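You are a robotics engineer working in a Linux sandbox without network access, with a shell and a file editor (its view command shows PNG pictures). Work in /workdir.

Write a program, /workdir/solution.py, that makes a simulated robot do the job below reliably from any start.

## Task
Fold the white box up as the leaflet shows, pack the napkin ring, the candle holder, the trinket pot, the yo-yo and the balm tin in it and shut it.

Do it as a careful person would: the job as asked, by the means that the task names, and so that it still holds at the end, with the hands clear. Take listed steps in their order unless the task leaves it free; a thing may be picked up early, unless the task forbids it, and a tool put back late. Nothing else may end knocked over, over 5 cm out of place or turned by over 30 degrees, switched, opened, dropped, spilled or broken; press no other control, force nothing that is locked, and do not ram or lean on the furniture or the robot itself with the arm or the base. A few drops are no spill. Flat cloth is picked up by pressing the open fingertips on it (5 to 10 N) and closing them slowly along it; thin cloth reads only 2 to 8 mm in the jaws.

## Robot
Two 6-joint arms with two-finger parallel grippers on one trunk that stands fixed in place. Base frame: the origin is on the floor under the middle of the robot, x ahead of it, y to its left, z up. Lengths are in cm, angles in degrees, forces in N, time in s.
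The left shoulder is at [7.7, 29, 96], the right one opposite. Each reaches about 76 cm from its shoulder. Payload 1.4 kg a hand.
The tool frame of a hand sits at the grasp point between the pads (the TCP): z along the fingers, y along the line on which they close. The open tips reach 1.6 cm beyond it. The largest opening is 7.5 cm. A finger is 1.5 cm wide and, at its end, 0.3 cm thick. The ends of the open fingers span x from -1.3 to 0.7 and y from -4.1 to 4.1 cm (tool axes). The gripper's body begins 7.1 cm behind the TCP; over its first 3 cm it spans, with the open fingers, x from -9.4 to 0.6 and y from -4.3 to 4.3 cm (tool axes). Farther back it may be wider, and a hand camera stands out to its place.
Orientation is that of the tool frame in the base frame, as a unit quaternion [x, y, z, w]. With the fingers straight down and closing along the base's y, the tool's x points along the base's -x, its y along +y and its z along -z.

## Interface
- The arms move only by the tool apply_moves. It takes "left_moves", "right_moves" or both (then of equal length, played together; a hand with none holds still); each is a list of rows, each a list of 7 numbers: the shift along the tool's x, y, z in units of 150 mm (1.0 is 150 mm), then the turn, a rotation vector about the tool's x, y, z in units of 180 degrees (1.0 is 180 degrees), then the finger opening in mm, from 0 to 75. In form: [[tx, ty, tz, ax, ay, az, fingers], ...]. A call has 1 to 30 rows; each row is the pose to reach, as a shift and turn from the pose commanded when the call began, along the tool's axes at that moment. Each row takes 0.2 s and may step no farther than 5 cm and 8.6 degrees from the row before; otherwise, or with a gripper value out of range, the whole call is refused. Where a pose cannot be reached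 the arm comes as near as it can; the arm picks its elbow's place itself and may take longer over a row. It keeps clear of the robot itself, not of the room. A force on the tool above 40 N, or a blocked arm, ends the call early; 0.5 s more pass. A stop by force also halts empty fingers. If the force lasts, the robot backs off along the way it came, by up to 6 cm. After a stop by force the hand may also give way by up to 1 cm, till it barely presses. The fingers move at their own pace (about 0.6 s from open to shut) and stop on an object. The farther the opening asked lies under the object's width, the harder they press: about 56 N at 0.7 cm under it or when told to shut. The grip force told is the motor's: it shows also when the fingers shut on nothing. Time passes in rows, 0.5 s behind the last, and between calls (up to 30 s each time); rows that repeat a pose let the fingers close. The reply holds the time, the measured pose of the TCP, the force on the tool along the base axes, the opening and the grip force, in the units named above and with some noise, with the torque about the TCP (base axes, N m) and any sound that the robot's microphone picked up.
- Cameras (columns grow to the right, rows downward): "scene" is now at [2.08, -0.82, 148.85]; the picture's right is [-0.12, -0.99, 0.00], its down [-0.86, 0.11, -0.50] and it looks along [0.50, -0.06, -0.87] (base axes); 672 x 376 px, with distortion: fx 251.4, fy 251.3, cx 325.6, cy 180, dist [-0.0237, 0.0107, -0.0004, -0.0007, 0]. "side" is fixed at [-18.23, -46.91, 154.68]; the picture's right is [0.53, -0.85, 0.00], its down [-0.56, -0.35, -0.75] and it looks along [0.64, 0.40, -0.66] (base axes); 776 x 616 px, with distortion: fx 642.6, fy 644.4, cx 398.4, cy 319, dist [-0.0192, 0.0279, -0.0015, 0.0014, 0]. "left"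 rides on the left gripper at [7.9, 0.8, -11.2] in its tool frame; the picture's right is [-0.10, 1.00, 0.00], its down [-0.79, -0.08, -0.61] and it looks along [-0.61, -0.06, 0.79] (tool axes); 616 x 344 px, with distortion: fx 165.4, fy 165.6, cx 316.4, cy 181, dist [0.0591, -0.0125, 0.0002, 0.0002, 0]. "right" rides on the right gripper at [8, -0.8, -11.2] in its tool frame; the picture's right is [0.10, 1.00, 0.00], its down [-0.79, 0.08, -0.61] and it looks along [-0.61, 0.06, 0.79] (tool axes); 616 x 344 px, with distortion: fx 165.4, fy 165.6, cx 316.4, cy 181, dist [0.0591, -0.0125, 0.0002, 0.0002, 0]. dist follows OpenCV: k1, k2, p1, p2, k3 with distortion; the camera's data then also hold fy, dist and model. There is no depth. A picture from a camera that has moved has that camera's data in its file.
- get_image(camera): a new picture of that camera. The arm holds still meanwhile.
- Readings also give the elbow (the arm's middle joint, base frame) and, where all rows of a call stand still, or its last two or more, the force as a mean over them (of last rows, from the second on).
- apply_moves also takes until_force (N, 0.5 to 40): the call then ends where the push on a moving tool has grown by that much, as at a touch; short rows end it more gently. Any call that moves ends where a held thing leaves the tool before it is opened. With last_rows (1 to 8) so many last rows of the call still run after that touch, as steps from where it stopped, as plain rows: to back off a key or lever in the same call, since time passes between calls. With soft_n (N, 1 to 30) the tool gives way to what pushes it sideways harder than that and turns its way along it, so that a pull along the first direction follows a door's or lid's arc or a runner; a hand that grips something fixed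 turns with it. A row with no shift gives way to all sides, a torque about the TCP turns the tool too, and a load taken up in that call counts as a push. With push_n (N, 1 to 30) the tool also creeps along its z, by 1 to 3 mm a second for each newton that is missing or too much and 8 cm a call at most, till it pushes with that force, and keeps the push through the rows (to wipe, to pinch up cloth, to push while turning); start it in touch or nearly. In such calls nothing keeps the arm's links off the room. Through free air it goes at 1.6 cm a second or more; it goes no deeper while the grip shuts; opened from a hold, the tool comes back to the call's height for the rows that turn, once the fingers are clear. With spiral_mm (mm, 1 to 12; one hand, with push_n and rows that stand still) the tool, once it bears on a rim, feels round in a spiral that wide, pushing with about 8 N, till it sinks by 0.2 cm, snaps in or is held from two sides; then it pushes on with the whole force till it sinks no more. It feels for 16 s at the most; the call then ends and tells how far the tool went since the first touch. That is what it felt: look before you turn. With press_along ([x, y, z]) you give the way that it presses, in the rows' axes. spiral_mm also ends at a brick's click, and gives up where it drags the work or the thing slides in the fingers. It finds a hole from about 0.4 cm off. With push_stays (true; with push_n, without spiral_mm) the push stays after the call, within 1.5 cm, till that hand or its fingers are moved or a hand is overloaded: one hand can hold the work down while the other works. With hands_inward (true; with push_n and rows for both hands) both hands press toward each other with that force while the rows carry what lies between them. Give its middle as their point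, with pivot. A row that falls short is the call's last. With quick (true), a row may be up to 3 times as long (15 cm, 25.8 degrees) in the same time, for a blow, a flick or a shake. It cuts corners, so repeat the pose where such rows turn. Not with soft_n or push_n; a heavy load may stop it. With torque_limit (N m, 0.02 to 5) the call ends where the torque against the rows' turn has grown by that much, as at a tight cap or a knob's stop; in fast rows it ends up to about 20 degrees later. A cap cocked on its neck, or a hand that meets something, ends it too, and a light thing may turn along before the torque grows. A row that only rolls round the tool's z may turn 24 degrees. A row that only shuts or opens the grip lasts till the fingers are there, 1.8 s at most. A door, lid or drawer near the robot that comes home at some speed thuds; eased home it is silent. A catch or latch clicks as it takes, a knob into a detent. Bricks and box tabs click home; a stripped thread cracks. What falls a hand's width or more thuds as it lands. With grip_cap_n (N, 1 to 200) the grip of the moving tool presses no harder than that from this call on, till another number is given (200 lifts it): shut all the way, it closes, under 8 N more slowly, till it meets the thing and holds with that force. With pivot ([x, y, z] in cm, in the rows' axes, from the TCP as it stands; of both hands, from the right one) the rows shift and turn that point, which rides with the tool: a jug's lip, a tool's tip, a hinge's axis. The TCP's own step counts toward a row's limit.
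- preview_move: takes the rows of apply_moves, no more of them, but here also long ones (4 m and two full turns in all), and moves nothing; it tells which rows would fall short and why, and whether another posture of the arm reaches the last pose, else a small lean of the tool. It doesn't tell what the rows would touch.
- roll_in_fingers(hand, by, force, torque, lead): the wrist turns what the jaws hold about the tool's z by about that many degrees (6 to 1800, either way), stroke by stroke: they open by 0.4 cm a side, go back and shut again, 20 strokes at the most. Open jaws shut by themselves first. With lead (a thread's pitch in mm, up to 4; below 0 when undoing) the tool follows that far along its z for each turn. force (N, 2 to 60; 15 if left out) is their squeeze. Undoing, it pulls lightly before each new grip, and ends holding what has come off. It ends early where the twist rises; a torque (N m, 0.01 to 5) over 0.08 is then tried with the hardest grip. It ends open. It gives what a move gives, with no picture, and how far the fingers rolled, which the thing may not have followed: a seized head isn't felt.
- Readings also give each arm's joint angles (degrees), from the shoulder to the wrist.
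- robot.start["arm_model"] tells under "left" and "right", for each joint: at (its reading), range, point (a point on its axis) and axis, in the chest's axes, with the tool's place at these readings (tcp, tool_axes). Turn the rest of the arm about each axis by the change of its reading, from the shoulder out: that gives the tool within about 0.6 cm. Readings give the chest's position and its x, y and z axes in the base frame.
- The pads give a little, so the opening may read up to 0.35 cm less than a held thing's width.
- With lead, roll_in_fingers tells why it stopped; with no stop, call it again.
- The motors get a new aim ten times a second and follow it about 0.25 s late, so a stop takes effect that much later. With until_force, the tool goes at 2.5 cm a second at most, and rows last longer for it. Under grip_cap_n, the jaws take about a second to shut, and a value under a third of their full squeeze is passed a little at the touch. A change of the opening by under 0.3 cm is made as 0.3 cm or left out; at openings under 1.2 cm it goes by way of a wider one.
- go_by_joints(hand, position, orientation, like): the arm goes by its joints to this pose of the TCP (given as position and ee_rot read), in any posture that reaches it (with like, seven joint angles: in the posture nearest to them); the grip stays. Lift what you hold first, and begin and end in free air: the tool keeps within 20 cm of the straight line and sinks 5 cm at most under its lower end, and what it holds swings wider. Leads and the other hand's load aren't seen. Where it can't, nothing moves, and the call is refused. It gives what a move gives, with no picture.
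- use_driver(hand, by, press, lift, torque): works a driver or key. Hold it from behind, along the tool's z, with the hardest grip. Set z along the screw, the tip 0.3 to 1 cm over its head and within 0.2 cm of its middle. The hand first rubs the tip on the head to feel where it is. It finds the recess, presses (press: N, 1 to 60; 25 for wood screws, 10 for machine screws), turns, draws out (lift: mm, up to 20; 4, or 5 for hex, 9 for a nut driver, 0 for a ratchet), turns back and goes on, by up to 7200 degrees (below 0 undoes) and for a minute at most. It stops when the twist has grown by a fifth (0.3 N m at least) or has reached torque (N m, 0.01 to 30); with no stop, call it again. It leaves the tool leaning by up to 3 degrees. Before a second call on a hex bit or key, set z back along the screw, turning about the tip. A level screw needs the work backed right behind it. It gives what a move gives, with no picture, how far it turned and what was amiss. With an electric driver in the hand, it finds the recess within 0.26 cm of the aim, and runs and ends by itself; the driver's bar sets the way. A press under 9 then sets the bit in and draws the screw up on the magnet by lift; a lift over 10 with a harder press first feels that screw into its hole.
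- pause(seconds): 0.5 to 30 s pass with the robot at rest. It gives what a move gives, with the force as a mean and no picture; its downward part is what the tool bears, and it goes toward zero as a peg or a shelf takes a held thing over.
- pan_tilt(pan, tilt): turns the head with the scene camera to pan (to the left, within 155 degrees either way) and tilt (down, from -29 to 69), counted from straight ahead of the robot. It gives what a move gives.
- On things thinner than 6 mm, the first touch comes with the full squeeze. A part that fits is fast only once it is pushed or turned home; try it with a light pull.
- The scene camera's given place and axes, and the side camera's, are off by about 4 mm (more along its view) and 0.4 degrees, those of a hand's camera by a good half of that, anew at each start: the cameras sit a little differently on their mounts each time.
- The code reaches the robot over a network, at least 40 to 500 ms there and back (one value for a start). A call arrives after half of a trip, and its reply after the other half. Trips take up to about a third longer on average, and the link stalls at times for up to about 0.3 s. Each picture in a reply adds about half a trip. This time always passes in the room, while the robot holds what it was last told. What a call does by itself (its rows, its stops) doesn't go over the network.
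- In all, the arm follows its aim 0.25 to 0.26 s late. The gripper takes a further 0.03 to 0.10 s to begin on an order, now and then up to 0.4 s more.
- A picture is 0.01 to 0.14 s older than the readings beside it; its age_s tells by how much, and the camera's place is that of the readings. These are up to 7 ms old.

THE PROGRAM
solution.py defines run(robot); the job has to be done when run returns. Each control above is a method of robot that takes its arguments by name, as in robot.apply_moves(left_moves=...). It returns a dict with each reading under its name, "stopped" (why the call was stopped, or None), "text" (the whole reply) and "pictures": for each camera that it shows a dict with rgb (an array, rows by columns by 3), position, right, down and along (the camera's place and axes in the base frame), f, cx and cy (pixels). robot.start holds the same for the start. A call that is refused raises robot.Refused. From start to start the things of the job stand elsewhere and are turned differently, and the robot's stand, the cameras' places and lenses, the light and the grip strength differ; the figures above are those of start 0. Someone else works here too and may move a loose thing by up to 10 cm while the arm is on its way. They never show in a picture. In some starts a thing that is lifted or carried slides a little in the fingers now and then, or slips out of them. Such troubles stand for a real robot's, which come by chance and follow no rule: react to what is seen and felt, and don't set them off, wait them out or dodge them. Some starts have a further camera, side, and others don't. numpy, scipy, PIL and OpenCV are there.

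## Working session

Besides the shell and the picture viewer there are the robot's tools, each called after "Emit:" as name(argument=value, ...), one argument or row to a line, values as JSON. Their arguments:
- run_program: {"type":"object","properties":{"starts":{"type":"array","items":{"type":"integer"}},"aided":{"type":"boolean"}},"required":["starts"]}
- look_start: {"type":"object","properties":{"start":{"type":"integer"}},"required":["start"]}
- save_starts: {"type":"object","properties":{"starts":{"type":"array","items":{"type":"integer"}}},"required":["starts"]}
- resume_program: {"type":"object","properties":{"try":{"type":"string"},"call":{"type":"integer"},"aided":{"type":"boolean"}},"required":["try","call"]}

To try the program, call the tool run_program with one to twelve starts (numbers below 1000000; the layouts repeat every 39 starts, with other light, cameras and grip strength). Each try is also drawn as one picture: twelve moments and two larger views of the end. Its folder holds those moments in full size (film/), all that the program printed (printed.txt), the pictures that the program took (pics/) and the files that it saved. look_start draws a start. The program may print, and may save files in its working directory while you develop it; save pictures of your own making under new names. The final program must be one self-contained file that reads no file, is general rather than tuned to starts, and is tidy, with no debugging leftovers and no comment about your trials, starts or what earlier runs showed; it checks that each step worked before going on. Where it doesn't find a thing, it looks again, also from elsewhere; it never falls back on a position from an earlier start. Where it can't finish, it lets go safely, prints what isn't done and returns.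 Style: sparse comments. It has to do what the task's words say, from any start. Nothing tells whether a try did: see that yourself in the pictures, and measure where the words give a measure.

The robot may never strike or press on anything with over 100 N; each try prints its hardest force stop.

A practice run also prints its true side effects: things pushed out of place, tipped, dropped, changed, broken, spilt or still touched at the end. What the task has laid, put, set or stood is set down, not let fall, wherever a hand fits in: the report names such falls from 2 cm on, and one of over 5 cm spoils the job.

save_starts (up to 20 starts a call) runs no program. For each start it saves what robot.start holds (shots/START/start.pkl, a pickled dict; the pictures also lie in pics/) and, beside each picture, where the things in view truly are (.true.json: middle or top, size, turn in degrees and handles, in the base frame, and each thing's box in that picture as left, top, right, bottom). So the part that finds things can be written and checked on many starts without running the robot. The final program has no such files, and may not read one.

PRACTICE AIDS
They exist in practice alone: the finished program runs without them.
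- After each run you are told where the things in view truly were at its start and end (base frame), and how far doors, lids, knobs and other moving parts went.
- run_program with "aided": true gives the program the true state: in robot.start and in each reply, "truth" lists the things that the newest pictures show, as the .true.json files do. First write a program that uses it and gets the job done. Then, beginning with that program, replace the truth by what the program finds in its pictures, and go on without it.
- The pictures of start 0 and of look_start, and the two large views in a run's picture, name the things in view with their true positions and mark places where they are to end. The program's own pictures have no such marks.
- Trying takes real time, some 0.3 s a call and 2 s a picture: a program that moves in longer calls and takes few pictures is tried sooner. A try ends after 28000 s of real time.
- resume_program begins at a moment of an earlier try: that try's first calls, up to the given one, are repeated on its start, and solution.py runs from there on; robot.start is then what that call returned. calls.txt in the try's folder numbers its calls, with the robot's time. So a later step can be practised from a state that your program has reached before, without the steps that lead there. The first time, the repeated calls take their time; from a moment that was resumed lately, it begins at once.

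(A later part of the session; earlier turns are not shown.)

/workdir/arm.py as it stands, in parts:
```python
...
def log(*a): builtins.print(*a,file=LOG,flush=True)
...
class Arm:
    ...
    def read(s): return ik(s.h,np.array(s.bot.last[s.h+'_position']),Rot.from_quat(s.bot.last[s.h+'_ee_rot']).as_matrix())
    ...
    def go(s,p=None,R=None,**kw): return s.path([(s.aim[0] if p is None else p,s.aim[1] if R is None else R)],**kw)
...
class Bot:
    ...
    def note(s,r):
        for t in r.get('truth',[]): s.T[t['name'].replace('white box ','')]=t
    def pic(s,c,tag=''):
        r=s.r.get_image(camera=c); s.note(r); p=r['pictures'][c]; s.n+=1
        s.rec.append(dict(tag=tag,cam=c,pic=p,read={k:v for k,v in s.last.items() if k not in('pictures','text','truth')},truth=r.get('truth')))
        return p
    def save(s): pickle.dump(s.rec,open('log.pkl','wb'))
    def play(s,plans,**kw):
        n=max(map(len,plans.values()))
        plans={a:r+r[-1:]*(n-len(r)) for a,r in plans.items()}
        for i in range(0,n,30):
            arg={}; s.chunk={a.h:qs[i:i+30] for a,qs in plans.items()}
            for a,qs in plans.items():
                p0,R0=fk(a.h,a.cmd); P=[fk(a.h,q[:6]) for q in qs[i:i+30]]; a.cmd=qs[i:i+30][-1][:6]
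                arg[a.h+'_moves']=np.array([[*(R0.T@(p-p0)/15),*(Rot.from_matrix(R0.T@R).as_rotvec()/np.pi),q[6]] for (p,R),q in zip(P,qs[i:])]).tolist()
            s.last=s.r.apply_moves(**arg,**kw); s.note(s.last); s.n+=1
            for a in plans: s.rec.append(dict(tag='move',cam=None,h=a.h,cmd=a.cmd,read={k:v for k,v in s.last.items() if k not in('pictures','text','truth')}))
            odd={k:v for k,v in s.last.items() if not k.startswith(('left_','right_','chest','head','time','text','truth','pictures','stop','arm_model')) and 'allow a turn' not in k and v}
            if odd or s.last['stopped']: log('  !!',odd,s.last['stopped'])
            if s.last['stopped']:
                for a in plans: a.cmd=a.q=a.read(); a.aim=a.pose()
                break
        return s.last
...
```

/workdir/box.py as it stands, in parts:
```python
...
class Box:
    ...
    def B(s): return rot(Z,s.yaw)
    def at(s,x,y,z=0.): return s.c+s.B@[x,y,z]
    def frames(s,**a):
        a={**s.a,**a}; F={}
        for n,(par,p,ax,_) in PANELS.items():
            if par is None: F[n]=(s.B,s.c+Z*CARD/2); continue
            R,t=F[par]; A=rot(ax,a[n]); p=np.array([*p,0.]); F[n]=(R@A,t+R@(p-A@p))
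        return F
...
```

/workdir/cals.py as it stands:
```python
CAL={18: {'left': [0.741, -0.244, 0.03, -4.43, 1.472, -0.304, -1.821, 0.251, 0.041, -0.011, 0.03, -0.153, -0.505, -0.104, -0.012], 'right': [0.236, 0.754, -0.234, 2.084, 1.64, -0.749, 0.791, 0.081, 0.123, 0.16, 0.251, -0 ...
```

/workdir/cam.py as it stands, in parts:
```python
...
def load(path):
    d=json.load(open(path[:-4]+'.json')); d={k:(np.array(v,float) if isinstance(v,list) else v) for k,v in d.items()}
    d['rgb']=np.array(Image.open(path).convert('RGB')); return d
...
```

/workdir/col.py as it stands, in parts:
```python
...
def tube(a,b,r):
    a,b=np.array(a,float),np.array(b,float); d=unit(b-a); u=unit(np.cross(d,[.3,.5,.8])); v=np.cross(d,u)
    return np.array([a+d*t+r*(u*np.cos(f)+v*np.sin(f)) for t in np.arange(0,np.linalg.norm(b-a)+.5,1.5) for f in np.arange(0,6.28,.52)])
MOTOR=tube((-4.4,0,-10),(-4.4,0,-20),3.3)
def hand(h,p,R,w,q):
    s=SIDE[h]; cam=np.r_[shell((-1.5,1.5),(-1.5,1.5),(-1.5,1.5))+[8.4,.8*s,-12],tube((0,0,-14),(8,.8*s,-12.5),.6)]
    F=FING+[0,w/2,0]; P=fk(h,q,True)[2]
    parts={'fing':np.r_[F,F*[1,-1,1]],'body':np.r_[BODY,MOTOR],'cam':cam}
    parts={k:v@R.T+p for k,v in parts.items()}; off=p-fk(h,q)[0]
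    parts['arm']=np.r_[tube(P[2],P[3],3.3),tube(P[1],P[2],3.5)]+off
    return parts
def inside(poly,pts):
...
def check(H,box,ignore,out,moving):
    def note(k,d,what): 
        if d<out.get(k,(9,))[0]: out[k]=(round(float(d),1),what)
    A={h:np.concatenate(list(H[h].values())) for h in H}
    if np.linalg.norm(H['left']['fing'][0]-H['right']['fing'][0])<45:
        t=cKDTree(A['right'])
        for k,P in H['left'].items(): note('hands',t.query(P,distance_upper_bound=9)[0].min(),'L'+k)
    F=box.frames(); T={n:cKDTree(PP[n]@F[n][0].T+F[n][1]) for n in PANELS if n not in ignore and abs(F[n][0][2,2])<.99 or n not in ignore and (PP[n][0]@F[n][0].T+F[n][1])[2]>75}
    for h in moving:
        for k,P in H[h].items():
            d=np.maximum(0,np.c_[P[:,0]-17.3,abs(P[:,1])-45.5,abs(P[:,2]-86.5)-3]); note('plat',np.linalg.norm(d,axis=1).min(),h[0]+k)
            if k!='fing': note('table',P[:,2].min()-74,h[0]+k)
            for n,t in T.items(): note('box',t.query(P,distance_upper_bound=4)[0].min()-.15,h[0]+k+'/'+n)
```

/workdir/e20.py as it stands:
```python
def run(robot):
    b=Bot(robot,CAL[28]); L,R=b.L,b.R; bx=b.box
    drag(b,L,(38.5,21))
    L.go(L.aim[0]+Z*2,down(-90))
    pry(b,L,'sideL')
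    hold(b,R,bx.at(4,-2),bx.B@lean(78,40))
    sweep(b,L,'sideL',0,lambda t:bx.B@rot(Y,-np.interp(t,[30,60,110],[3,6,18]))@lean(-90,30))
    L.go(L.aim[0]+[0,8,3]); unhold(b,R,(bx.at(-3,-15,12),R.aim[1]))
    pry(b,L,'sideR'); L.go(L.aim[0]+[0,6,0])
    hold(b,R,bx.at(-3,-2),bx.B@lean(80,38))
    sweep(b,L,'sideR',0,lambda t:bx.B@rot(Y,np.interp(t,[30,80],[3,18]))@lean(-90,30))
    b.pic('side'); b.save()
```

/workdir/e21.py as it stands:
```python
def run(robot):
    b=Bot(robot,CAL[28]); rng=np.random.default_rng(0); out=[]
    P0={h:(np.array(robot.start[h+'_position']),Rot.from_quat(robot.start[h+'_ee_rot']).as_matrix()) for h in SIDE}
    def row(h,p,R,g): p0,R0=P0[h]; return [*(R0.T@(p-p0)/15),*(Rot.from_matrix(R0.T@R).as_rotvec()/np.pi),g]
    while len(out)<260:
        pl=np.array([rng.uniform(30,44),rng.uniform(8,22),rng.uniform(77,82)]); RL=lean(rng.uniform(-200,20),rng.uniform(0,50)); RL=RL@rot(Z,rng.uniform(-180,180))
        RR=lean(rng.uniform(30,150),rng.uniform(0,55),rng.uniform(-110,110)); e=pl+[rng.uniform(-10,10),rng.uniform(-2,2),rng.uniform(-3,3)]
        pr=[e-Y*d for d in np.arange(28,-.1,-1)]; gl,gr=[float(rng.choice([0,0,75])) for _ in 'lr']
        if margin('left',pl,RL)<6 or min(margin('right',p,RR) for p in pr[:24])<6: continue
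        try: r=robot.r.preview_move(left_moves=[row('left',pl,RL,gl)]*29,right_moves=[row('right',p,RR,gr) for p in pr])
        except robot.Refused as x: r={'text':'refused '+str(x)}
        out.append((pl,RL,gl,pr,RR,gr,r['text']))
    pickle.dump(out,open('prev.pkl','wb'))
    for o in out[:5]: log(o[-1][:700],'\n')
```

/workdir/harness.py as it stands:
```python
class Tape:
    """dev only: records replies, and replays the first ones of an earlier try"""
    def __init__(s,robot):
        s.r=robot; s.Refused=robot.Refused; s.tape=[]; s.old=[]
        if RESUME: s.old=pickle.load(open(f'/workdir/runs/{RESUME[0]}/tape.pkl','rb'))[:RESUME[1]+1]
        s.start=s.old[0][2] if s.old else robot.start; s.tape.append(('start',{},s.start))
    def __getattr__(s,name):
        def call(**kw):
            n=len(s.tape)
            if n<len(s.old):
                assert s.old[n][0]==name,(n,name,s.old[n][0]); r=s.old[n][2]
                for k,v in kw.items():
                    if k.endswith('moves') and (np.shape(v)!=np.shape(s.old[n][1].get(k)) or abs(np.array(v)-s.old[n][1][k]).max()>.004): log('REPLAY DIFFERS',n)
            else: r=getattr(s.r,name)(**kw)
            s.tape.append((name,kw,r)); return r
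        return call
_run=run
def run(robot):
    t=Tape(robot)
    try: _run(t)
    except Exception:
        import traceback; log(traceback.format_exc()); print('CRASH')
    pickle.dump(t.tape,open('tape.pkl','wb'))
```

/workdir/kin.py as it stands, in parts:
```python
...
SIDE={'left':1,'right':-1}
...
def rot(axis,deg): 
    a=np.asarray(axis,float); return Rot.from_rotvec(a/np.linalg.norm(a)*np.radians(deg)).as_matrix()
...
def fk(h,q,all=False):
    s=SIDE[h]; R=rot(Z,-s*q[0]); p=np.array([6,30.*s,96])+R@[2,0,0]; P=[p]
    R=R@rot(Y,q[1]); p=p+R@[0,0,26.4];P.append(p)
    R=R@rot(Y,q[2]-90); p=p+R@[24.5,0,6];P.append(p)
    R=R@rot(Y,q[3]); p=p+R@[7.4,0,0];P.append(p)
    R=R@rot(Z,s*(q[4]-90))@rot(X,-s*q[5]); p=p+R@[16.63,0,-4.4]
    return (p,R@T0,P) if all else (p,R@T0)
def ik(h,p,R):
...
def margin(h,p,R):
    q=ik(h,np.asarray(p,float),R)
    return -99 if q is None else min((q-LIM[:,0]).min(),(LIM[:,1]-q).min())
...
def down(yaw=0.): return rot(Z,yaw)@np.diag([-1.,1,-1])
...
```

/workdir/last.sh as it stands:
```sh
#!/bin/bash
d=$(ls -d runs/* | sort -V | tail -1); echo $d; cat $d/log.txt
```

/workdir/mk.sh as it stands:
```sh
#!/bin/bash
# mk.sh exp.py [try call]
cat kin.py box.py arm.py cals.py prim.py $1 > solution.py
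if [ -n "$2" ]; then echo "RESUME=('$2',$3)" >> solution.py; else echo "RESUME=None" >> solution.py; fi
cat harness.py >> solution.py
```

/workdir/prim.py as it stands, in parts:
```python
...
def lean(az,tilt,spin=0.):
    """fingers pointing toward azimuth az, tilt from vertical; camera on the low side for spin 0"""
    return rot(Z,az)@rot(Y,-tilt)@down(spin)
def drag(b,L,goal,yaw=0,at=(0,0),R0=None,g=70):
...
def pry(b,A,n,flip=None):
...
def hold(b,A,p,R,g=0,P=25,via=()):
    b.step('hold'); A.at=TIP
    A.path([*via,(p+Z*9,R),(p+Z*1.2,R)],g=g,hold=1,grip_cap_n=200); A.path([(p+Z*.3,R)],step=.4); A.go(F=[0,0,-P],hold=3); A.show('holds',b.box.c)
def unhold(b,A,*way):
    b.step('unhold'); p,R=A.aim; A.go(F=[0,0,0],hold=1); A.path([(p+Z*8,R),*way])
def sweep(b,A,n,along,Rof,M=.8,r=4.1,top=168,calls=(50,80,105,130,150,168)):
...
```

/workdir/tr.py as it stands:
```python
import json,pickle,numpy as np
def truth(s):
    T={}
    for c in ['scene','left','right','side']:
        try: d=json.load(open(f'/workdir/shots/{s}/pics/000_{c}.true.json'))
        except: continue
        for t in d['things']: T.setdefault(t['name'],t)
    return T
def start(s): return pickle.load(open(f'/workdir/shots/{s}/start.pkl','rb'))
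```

Emit:
run_program(
  starts=[28],
)

```text
start 28: the program ran to its end; ended at 0 s after 0 calls; force stops 0; side effects: none; picture: runs/021_start28/film.png
truly, at the start (base frame, cm): white box middle [40.3, 21.9, 74.1], turned 8.0 degrees; napkin ring middle [40.8, -13.0, 75.0], turned -77.0 degrees; white box inside top [40.3, 22.1, 74.3], turned 8.0 degrees; candle holder middle [39.6, -25.4, 75.0], turned 97.0 degrees; trinket pot middle [32.2, -9.9, 75.1], turned 38.0 degrees; yo-yo middle [55.7, -17.6, 75.1], turned -125.0 degrees; balm tin middle [47.3, -5.2, 74.9], turned -77.0 degrees; white box left front ear middle [31.6, 10.2, 74.1], turned to -0.0 degrees (shut 90.0, open 0.0); white box left side middle [30.2, 20.6, 74.1], turned to -0.0 degrees (shut 90.0, open 0.0); white box front wall middle [41.7, 11.6, 74.1], turned to -0.0 degrees (shut 90.0, open 0.0); white box wall top middle [42.1, 8.7, 74.1], turned to -0.0 degrees (shut 90.0, open 0.0); white box inner wall middle [42.5, 5.9, 74.1], turned to -0.0 degrees (shut 90.0, open 0.0); white box left back ear middle [28.8, 30.9, 74.1], turned to 0.0 degrees (shut 90.0, open 0.0); white box back wall middle [38.9, 32.3, 74.1], turned to -0.0 degrees (shut 90.0, open 0.0); white box right front ear middle [51.8, 12.9, 74.1], turned to -0.0 degrees (shut 90.0, open 0.0); white box right side middle [50.4, 23.3, 74.1], turned to -0.0 degrees (shut 90.0, open 0.0)
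truly, at the end (base frame, cm): white box middle [40.3, 21.9, 74.1], turned 8.0 degrees; napkin ring middle [40.8, -13.0, 75.0], turned -77.0 degrees; white box inside top [40.3, 22.1, 74.3], turned 8.0 degrees; candle holder middle [39.6, -25.4, 75.0], turned 97.0 degrees; trinket pot middle [32.2, -9.9, 75.1], turned 38.0 degrees; yo-yo middle [55.7, -17.6, 75.1], turned -125.0 degrees; balm tin middle [47.3, -5.2, 74.9], turned -77.0 degrees; white box left front ear middle [31.6, 10.2, 74.1], turned to -0.0 degrees (shut 90.0, open 0.0); white box left side middle [30.2, 20.6, 74.1], turned to -0.0 degrees (shut 90.0, open 0.0); white box front wall middle [41.7, 11.6, 74.1], turned to -0.0 degrees (shut 90.0, open 0.0); white box wall top middle [42.1, 8.7, 74.1], turned to -0.0 degrees (shut 90.0, open 0.0); white box inner wall middle [42.5, 5.9, 74.1], turned to -0.0 degrees (shut 90.0, open 0.0); white box left back ear middle [28.8, 30.9, 74.1], turned to 0.0 degrees (shut 90.0, open 0.0); white box back wall middle [38.9, 32.3, 74.1], turned to -0.0 degrees (shut 90.0, open 0.0); white box right front ear middle [51.8, 12.9, 74.1], turned to -0.0 degrees (shut 90.0, open 0.0); white box right side middle [50.4, 23.3, 74.1], turned to -0.0 degrees (shut 90.0, open 0.0)
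truly, parts that move: white box left front ear turns from 90 (shut) to 0 (open) degrees: -0 at the start, -0 to -0 on the way, -0 at the end; white box left side turns from 90 (shut) to 0 (open) degrees: -0 at the start, -0 to -0 on the way, -0 at the end; white box front wall turns from 90 (shut) to 0 (open) degrees: -0 at the start, -0 to -0 on the way, -0 at the end; white box wall top turns from 90 (shut) to 0 (open) degrees: -0 at the start, -0 to -0 on the way, -0 at the end; white box inner wall turns from 90 (shut) to 0 (open) degrees: -0 at the start, -0 to -0 on the way, -0 at the end; white box left back ear turns from 90 (shut) to 0 (open) degrees: 0 at the start, 0 to 0 on the way, 0 at the end; white box back wall turns from 90 (shut) to 0 (open) degrees: -0 at the start, -0 to -0 on the way, -0 at the end; white box right front ear turns from 90 (shut) to 0 (open) degrees: -0 at the start, -0 to -0 on the way, -0 at the end
CRASH
```

```bash
cd /workdir && ./last.sh | tail -n 30
```

```text
runs/021_start28
Traceback (most recent call last):
  File "solution.py", line 246, in run
    try: _run(t)
         ~~~~^^^
  File "solution.py", line 213, in run
    b=Bot(robot,CAL[28]); rng=np.random.default_rng(0); out=[]
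  File "solution.py", line 112, in __init__
    s.r=robot; s.last=robot.start; s.rec=[]; s.T={}; s.note(robot.start); s.n=0; s.tag=''; s.touch=(); globals()['BOT']=s; t=s.T['white box']; s.box=Box(t['centre'],t['yaw'])
                                                                                                                             ~~~^^^^^^^^^^^^^
KeyError: 'white box'
```

```bash
cd /workdir && sed -i 's/b=Bot(robot,CAL\[28\]); rng/rng/' e21.py && ./mk.sh e21.py
```

```text
(no output)
```

Emit:
run_program(
  starts=[28],
)

```text
start 28: the program ran to its end; ended at 69 s after 260 calls; force stops 0; side effects: none; picture: runs/022_start28/film.png
truly, at the start (base frame, cm): white box middle [40.3, 21.9, 74.1], turned 8.0 degrees; napkin ring middle [40.8, -13.0, 75.0], turned -77.0 degrees; white box inside top [40.3, 22.1, 74.3], turned 8.0 degrees; candle holder middle [39.6, -25.4, 75.0], turned 97.0 degrees; trinket pot middle [32.2, -9.9, 75.1], turned 38.0 degrees; yo-yo middle [55.7, -17.6, 75.1], turned -125.0 degrees; balm tin middle [47.3, -5.2, 74.9], turned -77.0 degrees; white box left front ear middle [31.6, 10.2, 74.1], turned to -0.0 degrees (shut 90.0, open 0.0); white box left side middle [30.2, 20.6, 74.1], turned to -0.0 degrees (shut 90.0, open 0.0); white box front wall middle [41.7, 11.6, 74.1], turned to -0.0 degrees (shut 90.0, open 0.0); white box wall top middle [42.1, 8.7, 74.1], turned to -0.0 degrees (shut 90.0, open 0.0); white box inner wall middle [42.5, 5.9, 74.1], turned to -0.0 degrees (shut 90.0, open 0.0); white box left back ear middle [28.8, 30.9, 74.1], turned to 0.0 degrees (shut 90.0, open 0.0); white box back wall middle [38.9, 32.3, 74.1], turned to -0.0 degrees (shut 90.0, open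 0.0); white box right front ear middle [51.8, 12.9, 74.1], turned to -0.0 degrees (shut 90.0, open 0.0); white box right side middle [50.4, 23.3, 74.1], turned to -0.0 degrees (shut 90.0, open 0.0)
truly, at the end (base frame, cm): white box middle [40.3, 21.9, 74.1], turned 8.0 degrees; napkin ring middle [40.8, -13.0, 75.0], turned -77.0 degrees; white box inside top [40.3, 22.1, 74.3], turned 8.0 degrees; candle holder middle [39.6, -25.4, 75.0], turned 97.0 degrees; trinket pot middle [32.2, -9.9, 75.1], turned 38.0 degrees; yo-yo middle [55.7, -17.6, 75.1], turned -125.0 degrees; balm tin middle [47.3, -5.2, 74.9], turned -77.0 degrees; white box left front ear middle [31.6, 10.2, 74.1], turned to -0.0 degrees (shut 90.0, open 0.0); white box left side middle [30.2, 20.6, 74.1], turned to -0.0 degrees (shut 90.0, open 0.0); white box front wall middle [41.7, 11.6, 74.1], turned to -0.0 degrees (shut 90.0, open 0.0); white box wall top middle [42.1, 8.7, 74.1], turned to -0.0 degrees (shut 90.0, open 0.0); white box inner wall middle [42.5, 5.9, 74.1], turned to -0.0 degrees (shut 90.0, open 0.0); white box left back ear middle [28.8, 30.9, 74.1], turned to 0.0 degrees (shut 90.0, open 0.0); white box back wall middle [38.9, 32.3, 74.1], turned to -0.0 degrees (shut 90.0, open 0.0); white box right front ear middle [51.8, 12.9, 74.1], turned to -0.0 degrees (shut 90.0, open 0.0); white box right side middle [50.4, 23.3, 74.1], turned to -0.0 degrees (shut 90.0, open 0.0)
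truly, parts that move: white box left front ear turns from 90 (shut) to 0 (open) degrees: -0 at the start, -0 to -0 on the way, -0 at the end; white box left side turns from 90 (shut) to 0 (open) degrees: -0 at the start, -0 to -0 on the way, -0 at the end; white box front wall turns from 90 (shut) to 0 (open) degrees: -0 at the start, -0 to -0 on the way, -0 at the end; white box wall top turns from 90 (shut) to 0 (open) degrees: -0 at the start, -0 to -0 on the way, -0 at the end; white box inner wall turns from 90 (shut) to 0 (open) degrees: -0 at the start, -0 to -0 on the way, -0 at the end; white box left back ear turns from 90 (shut) to 0 (open) degrees: 0 at the start, 0 to 0 on the way, 0 at the end; white box back wall turns from 90 (shut) to 0 (open) degrees: -0 at the start, -0 to -0 on the way, -0 at the end; white box right front ear turns from 90 (shut) to 0 (open) degrees: -0 at the start, -0 to -0 on the way, -0 at the end
```

```bash
cd /workdir && ./last.sh | tail -n 30
```

```text
runs/022_start28
right hand would fall short: row 29 (row 29: the arm would meet the other arm; short by 0.7 cm and 0.0 degrees; no clear posture reaches the last pose from here; it does with the tool turned by [26.0, 0.0, 15.0] degrees about the base axes) 

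right hand would fall short: row 26, 27, 28, 29 (row 26: the arm would meet the other arm; short by 1.1 cm and 0.0 degrees; no clear posture reaches the last pose from here; it does with the tool turned by [12.0, 9.0, 1.0] degrees about the base axes) 

right hand would fall short: row 1, 2, 3, 4, 5, 6, 7, 8, 9, 10, 11, 12, 13, 14, 15, 16, 17, 18, 19, 20, 21, 22, 23, 24, 25, 26, 27, 28, 29 (row 1: the arm would meet the robot's body; short by 2.5 cm and 15.0 degrees; no clear posture reaches the last pose from here) 

right hand would fall short: row 29 (row 29: the arm would meet the other arm; short by 0.9 cm and 0.0 degrees; no clear posture reaches the last pose from here; it does with the tool turned by [4.0, 12.0, 7.0] degrees about the base axes) 

right hand would fall short: row 27, 28, 29 (row 27: the arm would meet the other arm; short by 1.1 cm and 0.0 degrees; another posture of the arm reaches the last pose) 
```

```bash
cd /workdir && cat > an8.py <<'E'
import pickle,re,col,numpy as np
from col import *
np.set_printoptions(precision=1,suppress=True,linewidth=170)
D=pickle.load(open('runs/022_start28/prev.pkl','rb')); S=[]; other=0; free=0
for pl,RL,gl,pr,RR,gr,t in D:
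    m=re.search(r'\(row (\d+): the arm would meet the other arm',t)
    if not m:
        if 'short' in t: other+=1
        else: free+=1
        continue
    k=int(m[1])-1
    if k==0 or 'left hand' in t: other+=1; continue
    S.append((pl,RL,gl,(pr[k]+pr[k-1])/2,RR,gr))
print(len(S),other,free); pickle.dump(S,open('bound.pkl','wb'))
from collections import defaultdict
res=defaultdict(list)
for pl,RL,gl,p,RR,gr in S:
    qr=ik('right',p,RR)
    if qr is None: continue
    A=hand('left',pl,RL,gl/10,ik('left',pl,RL)); B=hand('right',p,RR,gr/10,qr)
    d={(a,b):cKDTree(A[a]).query(B[b])[0].min() for a in A for b in B}; k=min(d,key=d.get); res[tuple(sorted(k))].append(d[k])
for k,v in res.items(): print(k,len(v),np.percentile(v,[0,10,50,90,100]))
E
python3 an8.py
```

```text
159 27 74
('body', 'fing') 43 [0.  0.1 0.1 0.2 2. ]
('fing', 'fing') 64 [0.  0.1 0.1 0.2 2.9]
('body', 'body') 34 [0.  0.1 0.4 3.4 4.9]
('body', 'cam') 15 [0.1 0.1 0.2 0.4 2.1]
('cam', 'fing') 2 [0.1 0.1 0.1 0.1 0.1]
```

```bash
cd /workdir && cat > an9.py <<'E'
import pickle,re,col,numpy as np
from col import *
from scipy.optimize import least_squares
np.set_printoptions(precision=1,suppress=True,linewidth=170)
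S=pickle.load(open('bound.pkl','rb'))
pl,RL=fk('left',[32.7,7.6,132.2,38,88.8,-55.5]); pr,RR=fk('right',[43.8,29.2,79.8,48.6,81.9,2.4]); print(pl,pr)
A=hand('left',pl,RL,7.5,ik('left',pl,RL)); B=hand('right',pr,RR,0,ik('right',pr,RR))
print({(a,b):round(cKDTree(A[a]).query(B[b])[0].min(),1) for a in A for b in B})
S=[s for s in S if ik('right',s[3],s[4]) is not None]
def seg(p,R,a,b): return (np.linspace(a,b,25))@R.T+p
def d(x,s):
    a,b=[x[0],0,x[1]],[x[2],0,x[3]]
    return cKDTree(seg(s[0],s[1],a,b)).query(seg(s[3],s[4],a,b))[0].min()-x[4]
r=least_squares(lambda x:[d(x,s) for s in S],[-4.4,-16,-4,-5,9],loss='cauchy',f_scale=.5); print(r.x,np.percentile(r.fun,[0,5,25,50,75,95,100]))
print(d(r.x,(pl,RL,0,pr,RR)))
E
python3 an9.py
```

```text
[28.2 19.6 83.1] [36.7  3.  93. ]
{('fing', 'fing'): np.float64(7.6), ('fing', 'body'): np.float64(12.3), ('fing', 'cam'): np.float64(18.6), ('fing', 'arm'): np.float64(21.3), ('body', 'fing'): np.float64(7.8), ('body', 'body'): np.float64(9.1), ('body', 'cam'): np.float64(15.7), ('body', 'arm'): np.float64(14.3), ('cam', 'fing'): np.float64(16.9), ('cam', 'body'): np.float64(16.2), ('cam', 'cam'): np.float64(23.9), ('cam', 'arm'): np.float64(22.8), ('arm', 'fing'): np.float64(10.5), ('arm', 'body'): np.float64(9.2), ('arm', 'cam'): np.float64(15.4), ('arm', 'arm'): np.float64(12.5)}
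[ -3.  -18.1  -4.5 -15.6  12.8] [-2.9 -1.5 -0.6  0.1  0.7  3.1  6.9]
7.917302887764626
```

```bash
cd /workdir && cat > e21.py <<'E'
def run(robot):
    rng=np.random.default_rng(1); out=[]
    P0={h:(np.array(robot.start[h+'_position']),Rot.from_quat(robot.start[h+'_ee_rot']).as_matrix()) for h in SIDE}
    def row(h,p,R,g): p0,R0=P0[h]; return [*(R0.T@(p-p0)/15),*(Rot.from_matrix(R0.T@R).as_rotvec()/np.pi),g]
    def test(pl,RL,gl,pr,RR,gr):
        try: r=robot.r.preview_move(left_moves=[row('left',pl,RL,gl)]*len(pr),right_moves=[row('right',p,RR,gr) for p in pr])
        except robot.Refused as x: r={'text':'refused '+str(x)}
        out.append((pl,RL,gl,pr,RR,gr,r['text']))
    pl,RL=fk('left',[32.7,7.6,132.2,38,88.8,-55.5]); e,RR=fk('right',[43.8,29.2,79.8,48.6,81.9,2.4])
    for gl in (0,75): test(pl,RL,gl,[e+Y*d for d in np.arange(-12,16)],RR,0); log(out[-1][-1][:250])
    while len(out)<500:
        pl=np.array([rng.uniform(28,46),rng.uniform(8,22),rng.uniform(77,86)]); RL=lean(rng.uniform(-200,20),rng.uniform(0,40)); RL=RL@rot(Z,rng.uniform(-180,180))
        RR=lean(rng.uniform(30,130),rng.uniform(0,50),rng.uniform(-100,100)); e=pl+[rng.uniform(-12,12),rng.uniform(0,4),rng.uniform(-8,14)]
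        pr=[e-Y*d for d in np.arange(28,-.1,-1)]; gl,gr=[float(rng.choice([0,75])) for _ in 'lr']
        if e[2]<76 or margin('left',pl,RL)<6 or min(margin('right',p,RR) for p in pr[:24])<6: continue
        test(pl,RL,gl,pr,RR,gr)
    pickle.dump(out,open('prev.pkl','wb'))
E
./mk.sh e21.py
```

```text
(no output)
```

Emit:
run_program(
  starts=[28],
)

```text
start 28: the program ran to its end; ended at 133 s after 500 calls; force stops 0; side effects: none; picture: runs/023_start28/film.png
truly, at the start (base frame, cm): white box middle [40.3, 21.9, 74.1], turned 8.0 degrees; napkin ring middle [40.8, -13.0, 75.0], turned -77.0 degrees; white box inside top [40.3, 22.1, 74.3], turned 8.0 degrees; candle holder middle [39.6, -25.4, 75.0], turned 97.0 degrees; trinket pot middle [32.2, -9.9, 75.1], turned 38.0 degrees; yo-yo middle [55.7, -17.6, 75.1], turned -125.0 degrees; balm tin middle [47.3, -5.2, 74.9], turned -77.0 degrees; white box left front ear middle [31.6, 10.2, 74.1], turned to -0.0 degrees (shut 90.0, open 0.0); white box left side middle [30.2, 20.6, 74.1], turned to -0.0 degrees (shut 90.0, open 0.0); white box front wall middle [41.7, 11.6, 74.1], turned to -0.0 degrees (shut 90.0, open 0.0); white box wall top middle [42.1, 8.7, 74.1], turned to -0.0 degrees (shut 90.0, open 0.0); white box inner wall middle [42.5, 5.9, 74.1], turned to -0.0 degrees (shut 90.0, open 0.0); white box left back ear middle [28.8, 30.9, 74.1], turned to 0.0 degrees (shut 90.0, open 0.0); white box back wall middle [38.9, 32.3, 74.1], turned to -0.0 degrees (shut 90.0, open 0.0); white box right front ear middle [51.8, 12.9, 74.1], turned to -0.0 degrees (shut 90.0, open 0.0); white box right side middle [50.4, 23.3, 74.1], turned to -0.0 degrees (shut 90.0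, open 0.0)
truly, at the end (base frame, cm): white box middle [40.3, 21.9, 74.1], turned 8.0 degrees; napkin ring middle [40.8, -13.0, 75.0], turned -77.0 degrees; white box inside top [40.3, 22.1, 74.3], turned 8.0 degrees; candle holder middle [39.6, -25.4, 75.0], turned 97.0 degrees; trinket pot middle [32.2, -9.9, 75.1], turned 38.0 degrees; yo-yo middle [55.7, -17.6, 75.1], turned -125.0 degrees; balm tin middle [47.3, -5.2, 74.9], turned -77.0 degrees; white box left front ear middle [31.6, 10.2, 74.1], turned to -0.0 degrees (shut 90.0, open 0.0); white box left side middle [30.2, 20.6, 74.1], turned to -0.0 degrees (shut 90.0, open 0.0); white box front wall middle [41.7, 11.6, 74.1], turned to -0.0 degrees (shut 90.0, open 0.0); white box wall top middle [42.1, 8.7, 74.1], turned to -0.0 degrees (shut 90.0, open 0.0); white box inner wall middle [42.5, 5.9, 74.1], turned to -0.0 degrees (shut 90.0, open 0.0); white box left back ear middle [28.8, 30.9, 74.1], turned to 0.0 degrees (shut 90.0, open 0.0); white box back wall middle [38.9, 32.3, 74.1], turned to -0.0 degrees (shut 90.0, open 0.0); white box right front ear middle [51.8, 12.9, 74.1], turned to -0.0 degrees (shut 90.0, open 0.0); white box right side middle [50.4, 23.3, 74.1], turned to -0.0 degrees (shut 90.0, open 0.0)
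truly, parts that move: white box left front ear turns from 90 (shut) to 0 (open) degrees: -0 at the start, -0 to -0 on the way, -0 at the end; white box left side turns from 90 (shut) to 0 (open) degrees: -0 at the start, -0 to -0 on the way, -0 at the end; white box front wall turns from 90 (shut) to 0 (open) degrees: -0 at the start, -0 to -0 on the way, -0 at the end; white box wall top turns from 90 (shut) to 0 (open) degrees: -0 at the start, -0 to -0 on the way, -0 at the end; white box inner wall turns from 90 (shut) to 0 (open) degrees: -0 at the start, -0 to -0 on the way, -0 at the end; white box left back ear turns from 90 (shut) to 0 (open) degrees: 0 at the start, 0 to 0 on the way, 0 at the end; white box back wall turns from 90 (shut) to 0 (open) degrees: -0 at the start, -0 to -0 on the way, -0 at the end; white box right front ear turns from 90 (shut) to 0 (open) degrees: -0 at the start, -0 to -0 on the way, -0 at the end
```

```bash
cd /workdir && ./last.sh | tail -n 30; sed -i "s#D=pickle.load(open('runs/022_start28/prev.pkl','rb'))#D=sum([pickle.load(open(f'runs/02{k}_start28/prev.pkl','rb')) for k in (2,3)],[])#" an8.py; python3 an8.py
```

```text
runs/023_start28
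right hand would fall short: row 14, 15, 16, 17, 18, 19, 20, 21, 22, 23, 24, 25, 26, 27, 28 (row 14: the arm would meet the other arm; short by 0.8 cm and 0.0 degrees; no clear posture reaches the last pose from here)
right hand would fall short: row 14, 15, 16, 17, 18, 19, 20, 21, 22, 23, 24, 25, 26, 27, 28 (row 14: the arm would meet the other arm; short by 0.8 cm and 0.0 degrees; no clear posture reaches the last pose from here)
516 76 168
('body', 'fing') 182 [0.  0.1 0.2 3.2 7.4]
('fing', 'fing') 142 [0.  0.1 0.1 1.1 7.7]
('body', 'body') 68 [0.  0.1 0.5 3.1 4.9]
('body', 'cam') 48 [0.1 0.1 0.2 2.3 5. ]
('cam', 'fing') 41 [0.  0.1 0.2 1.8 4.2]
('arm', 'fing') 19 [0.2 0.6 1.4 2.2 3.2]
('arm', 'body') 12 [0.6 1.3 1.6 4.4 6.1]
('arm', 'cam') 1 [1.1 1.1 1.1 1.1 1.1]
('cam', 'cam') 2 [0.1 0.3 0.9 1.5 1.7]
```

```bash
cd /workdir && cat > an9.py <<'E'
import pickle,re,col,numpy as np
from col import *
from scipy.optimize import least_squares
np.set_printoptions(precision=1,suppress=True,linewidth=170)
S=[s for s in pickle.load(open('bound.pkl','rb')) if ik('right',s[3],s[4]) is not None]
pl,RL,pr,RR=[np.array([s[i] for s in S]) for i in (0,1,3,4)]
JL=np.array([fk('left',ik('left',s[0],s[1]),True)[2] for s in S]); JR=np.array([fk('right',ik('right',s[3],s[4]),True)[2] for s in S])
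def spheres(x,p,R,J,sg):
    x=x[2:].reshape(-1,4); C=p[:,None]+np.einsum('nij,kj->nki',R,x[:,:3]*[1,sg,1])
    return np.concatenate([C,J[:,2:4]],1)
def gaps(x):
    r=np.r_[x[2:].reshape(-1,4)[:,3],x[:2]]; A,B=spheres(x,pl,RL,JL,1),spheres(x,pr,RR,JR,-1)
    return np.linalg.norm(A[:,:,None]-B[:,None],axis=3)-r[:,None]-r[None]
f=lambda x:gaps(x).min((1,2))
rng=np.random.default_rng(0)
for K in (2,3,4,5):
    best=None
    for k in range(12):
        x=np.r_[3,5,np.c_[rng.uniform(-8,4,K),np.zeros(K),rng.uniform(-20,-2,K),rng.uniform(2,5,K)].ravel()]
        r=least_squares(f,x,loss='soft_l1',f_scale=.4,max_nfev=60)
        if best is None or r.cost<best.cost: best=r
    print(K,round(best.cost,1),best.x[:2],best.x[2:].reshape(-1,4).tolist().__repr__() if 0 else best.x[2:].reshape(-1,4),np.percentile(best.fun,[0,5,25,50,75,95,100]))
E
python3 an9.py
```

```text
2 187.5 [7.3 6.8] [[ 9.2  1.5 -0.6  3.1]
 [-6.1 -1.5 -4.5  2.1]] [-4.9 -1.9 -0.7 -0.   0.9  3.4  8.1]
3 155.1 [7.1 6.8] [[ -1.9  -4.8  -3.4   1.6]
 [ 12.3   3.8   0.9   3.5]
 [-20.4  -4.    0.2   1.7]] [-5.1 -1.7 -0.7 -0.   0.8  2.8  5.4]
4 148.0 [7.2 6.6] [[ 1.4 -8.  -2.   1.2]
 [-1.7  2.8  1.4  2.1]
 [ 7.1  4.  -9.4  2.2]
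 [-7.2 -4.9 -5.9  0. ]] [-4.6 -1.8 -0.6 -0.   0.7  2.7  5.8]
5 149.2 [7.2 6.6] [[-11.  -20.3 -24.   -2.5]
 [ -0.8   0.9   4.1   1.8]
 [  7.    0.   -6.    2.2]
 [ -7.1   1.7  -3.6   1.7]
 [-23.    6.2 -25.1  -2. ]] [-3.5 -1.9 -0.6 -0.   0.7  2.6  7.2]
```

```bash
cd /workdir && cat > an10.py <<'E'
exec(open('an9.py').read().split('def spheres')[0])
def pts(p,R,J):
    T=lambda v:p+R@np.array(v,float)
    return {'P1':J[:,1],'mid':(J[:,1]+J[:,2])/2,'P2':J[:,2],'P3':J[:,3],'m-13':T([-4.4,0,-13]),'m-9':T([-4.4,0,-9]),'m-5':T([-4.4,0,-5]),'m0':T([-4.4,0,0]),'t-16':T([0,0,-16]),'t-12':T([0,0,-12]),'t-8':T([0,0,-8]),'t-4':T([0,0,-4]),'tcp':p,'cam':T([8,0,-11])}
A,B=pts(pl,RL,JL),pts(pr,RR,JR); K=list(A)
print(' '*6,*[f'{k:>9}' for k in K[2:]])
for i,a in enumerate(K):
    row=[]
    for b in K[2:]:
        d=np.minimum(np.linalg.norm(A[a]-B[b],axis=1),np.linalg.norm(A[b]-B[a],axis=1)); m=np.percentile(d,.5); row.append(f'{m:5.1f}/{(d<m+1.2).sum():3d}')
    print(f'{a:6}',*row)
E
python3 an10.py
```

```text
              P2        P3      m-13       m-9       m-5        m0      t-16      t-12       t-8       t-4       tcp       cam
P1      13.3/  5  15.7/  8  17.0/ 10  18.6/ 11  20.2/  9  22.2/  7  18.4/  8  18.9/  4  20.7/  7  22.4/  7  24.3/  6  19.5/  4
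mid     10.7/  6  11.6/ 11  11.6/ 13  11.6/  7  12.5/  6  15.2/  9  12.6/  5  13.9/ 10  14.7/  8  15.7/  8  17.2/  9  14.9/ 10
P2      12.7/ 25  12.5/ 33  11.5/ 13  10.9/ 28  10.0/ 15   9.9/  7  11.6/ 19  12.3/ 17  12.5/ 16  12.2/ 11  12.9/  8   9.1/ 13
P3      12.5/ 33  11.6/ 49  10.4/ 47   9.2/ 28   8.2/ 24   5.7/  7   8.7/ 20   8.6/ 19   9.3/ 19   9.4/ 15   8.3/ 10   4.4/ 10
m-13    11.5/ 13  10.4/ 47   8.7/ 17   7.1/ 18   6.6/ 27   5.2/ 17   7.5/ 16   6.8/ 17   6.7/ 14   7.4/ 13   7.0/ 13   3.1/ 24
m-9     10.9/ 28   9.2/ 28   7.1/ 18   5.0/  7   4.0/ 19   3.0/  5   6.8/ 17   5.3/ 12   4.4/ 11   4.8/ 12   5.1/ 10   2.1/ 15
m-5     10.0/ 15   8.2/ 24   6.6/ 27   4.0/ 19   2.3/  7   2.3/ 22   5.6/ 11   4.5/ 11   3.2/ 13   2.7/ 15   2.4/  5   2.8/ 11
m0       9.9/  7   5.7/  7   5.2/ 17   3.0/  5   2.3/ 22   2.0/ 10   4.9/ 10   3.8/ 13   2.4/  8   1.3/ 18   1.6/ 21   2.9/ 10
t-16    11.6/ 19   8.7/ 20   7.5/ 16   6.8/ 17   5.6/ 11   4.9/ 10   9.1/ 13   8.3/ 15   8.0/ 10   7.8/ 15   7.0/  8   3.5/  4
t-12    12.3/ 17   8.6/ 19   6.8/ 17   5.3/ 12   4.5/ 11   3.8/ 13   8.3/ 15   7.5/ 10   6.5/ 12   6.9/ 21   5.5/  7   2.5/  9
t-8     12.5/ 16   9.3/ 19   6.7/ 14   4.4/ 11   3.2/ 13   2.4/  8   8.0/ 10   6.5/ 12   5.5/  8   4.4/  9   4.4/ 13   2.3/ 11
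t-4     12.2/ 11   9.4/ 15   7.4/ 13   4.8/ 12   2.7/ 15   1.3/ 18   7.8/ 15   6.9/ 21   4.4/  9   3.9/ 15   2.8/ 19   2.5/  9
tcp     12.9/  8   8.3/ 10   7.0/ 13   5.1/ 10   2.4/  5   1.6/ 21   7.0/  8   5.5/  7   4.4/ 13   2.8/ 19   1.6/ 14   2.5/  9
cam      9.1/ 13   4.4/ 10   3.1/ 24   2.1/ 15   2.8/ 11   2.9/ 10   3.5/  4   2.5/  9   2.3/ 11   2.5/  9   2.5/  9   4.5/  6
```

```bash
cd /workdir && cat > an10.py <<'E'
exec(open('an9.py').read().split('def spheres')[0])
def segd(a,b,c,d):
    u,v,w=b-a,d-c,a-c; A,B,C,D,E=[(x*y).sum(1) for x,y in((u,u),(u,v),(v,v),(u,w),(v,w))]
    s=np.clip((B*E-C*D)/(A*C-B*B+1e-9),0,1); t=np.clip((B*s+E)/(C+1e-9),0,1); s=np.clip((B*t-D)/(A+1e-9),0,1)
    return np.linalg.norm(w+s[:,None]*u-t[:,None]*v,axis=1)
def segs(x,p,R,J):
    return [(J[:,1],J[:,2]),(J[:,2],J[:,2]+(J[:,3]-J[:,2])*x[4]),(p+R@[x[0],0,x[1]],p+R@[x[2],0,x[3]])]
I=np.array([[0,1,2],[1,3,4],[2,4,5]])
def gaps(x):
    A,B=segs(x,pl,RL,JL),segs(x,pr,RR,JR)
    return np.array([segd(*A[i],*B[j])-x[5+I[i,j]] for i in range(3) for j in range(3)]).T
rng=np.random.default_rng(0); res=[]
for k in range(40):
    x=np.r_[rng.uniform(-6,3),rng.uniform(-18,-8),rng.uniform(-5,4),rng.uniform(-8,4),rng.uniform(.3,1.3),rng.uniform(8,13,5),rng.uniform(0,8)]
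    r=least_squares(lambda x:gaps(x).min(1),x,loss='soft_l1',f_scale=.4,max_nfev=60); res.append(r)
for r in sorted(res,key=lambda r:r.cost)[:3]: print(round(r.cost),r.x,np.percentile(r.fun,[0,5,25,50,75,95,100]),np.bincount(gaps(r.x).argmin(1)))
r=min(res,key=lambda r:r.cost)
for i in np.argsort(-r.fun)[:6]: print(r.fun[i].round(1),'L',JL[i,2],JL[i,3],pl[i],RL[i][:,0],'R',JR[i,2],JR[i,3],pr[i],RR[i][:,0])
E
python3 an10.py
```

```text
162 [  -4.2  -10.1   59.2   92.     0.8 -139.6   12.1   11.3   13.7   12.3    1.3] [-5.2 -1.7 -0.7  0.   0.7  3.   6.4] [  0  24   8   0 179 222   0  45  37]
165 [-4.2 -6.5  6.6 -3.2  0.9  4.9 12.2 11.7 13.6 11.2  2.1] [-5.2 -1.7 -0.7 -0.   0.8  3.   5.9] [  0  25  23   0 248 153   0  46  20]
166 [ 6.6 -3.2 -4.2 -6.8  0.9 -3.3 12.2 11.6 13.6 11.3  2.2] [-5.2 -1.7 -0.7 -0.   0.8  3.   5.9] [  0  26  16   0 241 164   0  48  20]
6.4 L [ 40.4  22.6 101.7] [40.8 22.5 94.3] [40.1 10.  82.5] [ 0.1 -0.9  0.5] R [ 32.1  -0.9 104.7] [33.3  0.4 97.5] [29.4  3.8 81.1] [-0.9 -0.4 -0.1]
6.4 L [ 27.4   6.2 101.1] [29.4  4.  94.3] [40.8  9.5 82.7] [0.3 0.9 0.3] R [ 42.9 -14.2 108.2] [ 41.8 -14.6 100.9] [ 34.9 -10.2  85.8] [-0.2 -0.9 -0.4]
6.0 L [ 24.5  16.2 108.1] [ 26.7  14.5 101.3] [31.4 15.2 84.8] [-0.1  1.  -0.3] R [ 33.2  -3.8 119.1] [ 34.7  -2.4 112. ] [35.1 -1.6 94.8] [-0.3 -0.9 -0.3]
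6.0 L [49.9 10.6 97.7] [46.4 12.1 91.3] [34.3 13.4 79.1] [-0.9 -0.1  0.5] R [ 26.4   1.4 103.6] [26.9  2.2 96.2] [24.3  2.5 79.2] [-0.9 -0.4 -0.1]
5.9 L [ 50.   15.9 102.9] [47.9 16.6 95.9] [38.2 11.7 82.5] [-0.8 -0.4  0.4] R [ 31.1   3.1 108.6] [ 31.2   3.1 101.2] [33.  -0.6 84.5] [ 0.5 -0.9 -0. ]
5.5 L [ 23.6  16.2 101.2] [26.6 14.  94.8] [32.5 14.6 78.7] [-0.6  0.7 -0.5] R [ 37.   -5.3 108. ] [ 38.7  -4.  100.9] [34.6  2.8 85.6] [-0.2 -0.8 -0.6]
```

```bash
cd /workdir && cat > an10.py <<'E'
exec(open('an9.py').read().split('def spheres')[0])
def links(h,p,R):
    q=ik(h,p,R); s=SIDE[h]; P=fk(h,q,True)[2]; A=rot(Z,-s*q[0])@rot(Y,q[1]+q[2]-90); W=A@rot(Y,q[3]); V=W@rot(Z,s*(q[4]-90))
    return [np.c_[A,P[2]],np.c_[W,P[2]],np.c_[V,P[3]],np.c_[R,p]]
FL=np.array([links('left',a,b) for a,b in zip(pl,RL)]); FR=np.array([links('right',a,b) for a,b in zip(pr,RR)])
def gaps(x,K):
    x=x.reshape(-1,4); H=np.c_[x[:,0],0*x[:,0],x[:,1],np.ones(len(x))]
    A,B=[np.einsum('nkij,kj->nki',F[:,K],H) for F in(FL,FR)]; K=np.array(K)
    return np.linalg.norm(A[:,:,None]-B[:,None],axis=3)-x[:,2][:,None]-x[:,2][None]+50*((K[:,None]==3)&(K[None]==3))
rng=np.random.default_rng(0)
for K in ([1,1,3],[0,1,1,3,3],[0,1,1,2,3,3,3]):
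    res=[]
    for k in range(25):
        x=np.array([[rng.uniform(-5,8),rng.uniform(-12,2) if j==3 else rng.uniform(-4,8),rng.uniform(3,6),0] for j in K]).ravel()
        res.append(least_squares(lambda x:gaps(x,K).min((1,2)),x,loss='soft_l1',f_scale=.4,max_nfev=50))
    r=min(res,key=lambda r:r.cost); print(K,round(r.cost),r.x.reshape(-1,4)[:,:3].round(1).tolist(),np.percentile(r.fun,[0,5,25,50,75,95,100]))
E
python3 an10.py
```

```text
[1, 1, 3] 151 [[1.0, -0.9, 5.8], [7.7, 5.3, 3.9], [-2.2, -6.4, 7.4]] [-3.8 -1.6 -0.6 -0.   0.7  3.5 10.6]
[0, 1, 1, 3, 3] 90 [[0.6, -0.4, 5.5], [7.5, 5.9, 3.7], [2.2, -11.3, 3.5], [-3.6, -6.5, 6.7], [7.6, -13.2, 2.0]] [-5.5 -1.4 -0.5  0.   0.5  1.4  5.7]
[0, 1, 1, 2, 3, 3, 3] 75 [[0.6, 0.2, 5.2], [2.4, -11.3, 3.3], [7.6, 6.7, 3.3], [0.7, 0.3, 3.3], [-3.8, -6.4, 6.7], [8.8, -12.1, 1.2], [-1.6, -5.5, 6.2]] [-4.5 -1.2 -0.4  0.   0.4  1.2  5.5]
```

```bash
cd /workdir && python3 - <<'E'
exec(open('an10.py').read().split('rng=')[0])
rng=np.random.default_rng(0)
base=[(0,.6,0,5.3),(1,7.6,6.3,3.5),(2,.7,.3,3.3),(3,-3.7,-6.4,6.7),(3,8.3,-12.5,1.8),(0,-8,0,4)]
def fit(b):
    K=[v[0] for v in b]; r=least_squares(lambda x:gaps(x,K).min((1,2)),np.array([[*v[1:],0] for v in b]).ravel(),loss='soft_l1',f_scale=.4,max_nfev=40)
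    return r,[(k,*v) for k,v in zip(K,r.x.reshape(-1,4)[:,:3].round(1).tolist())]
r,base=fit(base); print(round(r.cost),base)
for it in range(3):
    C=[]
    for k in range(24):
        j=k%4; C.append(fit(base+[(j,rng.uniform(-14,3) if j==0 else rng.uniform(-8,10),rng.uniform(-14,2) if j==3 else rng.uniform(-6,8),3)]))
    r,base=min(C,key=lambda c:c[0].cost); print(round(r.cost),base,np.percentile(r.fun,[0,5,25,50,75,95,100]))
E
```

```text
68 [(0, 0.3, -0.2, 5.3), (1, 7.5, 6.5, 3.4), (2, 0.8, 0.5, 3.4), (3, -3.5, -6.3, 6.8), (3, 8.7, -12.1, 1.1), (0, -21.2, 0.5, 8.2)]
64 [(0, 1.0, -0.2, 5.1), (1, 7.7, 6.6, 3.3), (2, 1.0, 0.5, 3.3), (3, -3.6, -6.2, 6.7), (3, 8.7, -12.0, 1.1), (0, -21.5, 0.3, 8.1), (0, -4.9, -1.1, 4.2)] [-2.9 -1.1 -0.4 -0.   0.4  1.1  4.6]
60 [(0, 0.9, -0.1, 5.0), (1, 8.2, 7.0, 3.0), (2, 1.5, 0.6, 3.0), (3, -3.5, -5.8, 6.7), (3, 8.8, -12.0, 1.0), (0, -23.5, 1.7, 9.4), (0, -4.8, -1.0, 4.1), (1, 5.8, 6.6, 3.2)] [-3.  -1.  -0.4 -0.   0.4  1.1  4. ]
58 [(0, 0.8, 0.3, 5.0), (1, 8.2, 7.1, 2.9), (2, 1.5, 0.5, 3.0), (3, -3.5, -5.8, 6.7), (3, 8.8, -12.0, 1.0), (0, -23.8, 1.6, 9.3), (0, -5.5, -0.7, 4.0), (1, 5.8, 6.7, 3.1), (2, -4.5, -2.4, 3.6)] [-3.  -1.  -0.3 -0.   0.4  1.1  3.9]
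```

```bash
cd /workdir && python3 - <<'E'
s=open('col.py').read()
s=s.replace("    parts['arm']=np.r_[tube(P[2],P[3],3.3),tube(P[1],P[2],3.5)]+off\n","""    A=rot(Z,-s*q[0])@rot(Y,q[1]+q[2]-90); W=A@rot(Y,q[3]); V=W@rot(Z,s*(q[4]-90))
    parts['arm']=np.r_[tube(P[2],P[3],3.3),tube(P[1],P[2],3.5),tube(P[3],P[3]+W[:,2]*9,3)]+off
    F=[(A,P[2]+off),(W,P[2]+off),(V,P[3]+off),(R,p)]; SPH[h]=np.array([F[k][1]+F[k][0]@[x,0,z] for k,x,z,r in SELF])
""")
s=s.replace("def hand(h","SELF=[(0,.8,.3,5),(1,8.2,7.1,2.9),(2,1.5,.5,3),(3,-3.5,-5.8,6.7),(3,8.8,-12,1),(0,-23.8,1.6,9.3),(0,-5.5,-.7,4),(1,5.8,6.7,3.1),(2,-4.5,-2.4,3.6)]; SPH={}\nSR=np.array([v[3] for v in SELF]); SK=np.array([v[0]==3 for v in SELF])\ndef hand(h")
s=s.replace("    F=box.frames()","    note('self',(np.linalg.norm(SPH['left'][:,None]-SPH['right'][None],axis=2)-SR[:,None]-SR[None]+50*(SK[:,None]&SK[None])).min(),'')\n    F=box.frames()")
open('col.py','w').write(s)
s=open('arm.py').read()
s=s.replace("            if s.last['stopped']:\n","            if any('out of reach' in k for k in odd): s.save(); raise RuntimeError('short')\n            if s.last['stopped']:\n")
open('arm.py','w').write(s)
E
./mk.sh e20.py 019_start28 29 && python3 dry.py 28 ''
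```

```text
drag           
pry sideL      lim 11(l4)
hold           hands 0.5(Larm) self -1.8() box 1.1(rfing/sideL)
sweep sideL    lim 11(l6) hands 2.6(Lbody) plat 2.0(lbody)
unhold         
pry sideR      self 1.7()
sweep sideR    lim 11(l4) hands 1.5(Lbody)
dry ok, t= 115
```

```bash
cd /workdir && cat > e20.py <<'E'
def run(robot):
    b=Bot(robot,CAL[28]); L,R=b.L,b.R; bx=b.box
    drag(b,L,(38.5,21))
    L.go(L.aim[0]+Z*2,down(-90))
    pry(b,L,'sideL'); L.go(bx.at(-11,10,8),bx.B@lean(-90,30))
    hold(b,R,bx.at(4,-2),bx.B@lean(78,40),via=[(bx.at(3,-20,12),bx.B@lean(78,40))])
    sweep(b,L,'sideL',0,lambda t:bx.B@rot(Y,-np.interp(t,[30,60,110],[3,6,18]))@lean(-90,30))
    L.go(L.aim[0]+[0,8,3]); unhold(b,R,(bx.at(-3,-22,12),R.aim[1]))
    pry(b,L,'sideR'); L.go(bx.at(11,8,8),bx.B@lean(-90,30))
    hold(b,R,bx.at(-3,-2),bx.B@lean(80,38))
    sweep(b,L,'sideR',0,lambda t:bx.B@rot(Y,np.interp(t,[30,80],[3,18]))@lean(-90,30))
    b.pic('side'); b.save()
E
./mk.sh e20.py 019_start28 29 && python3 dry.py 28 ''
```

```text
drag           
pry sideL      lim 6(l6)
hold           box 1.1(rfing/sideL)
sweep sideL    lim 11(l6) hands 2.6(Lbody) plat 2.0(lbody)
unhold         
pry sideR      
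sweep sideR    lim 11(l4) hands 1.5(Lbody)
dry ok, t= 118
```

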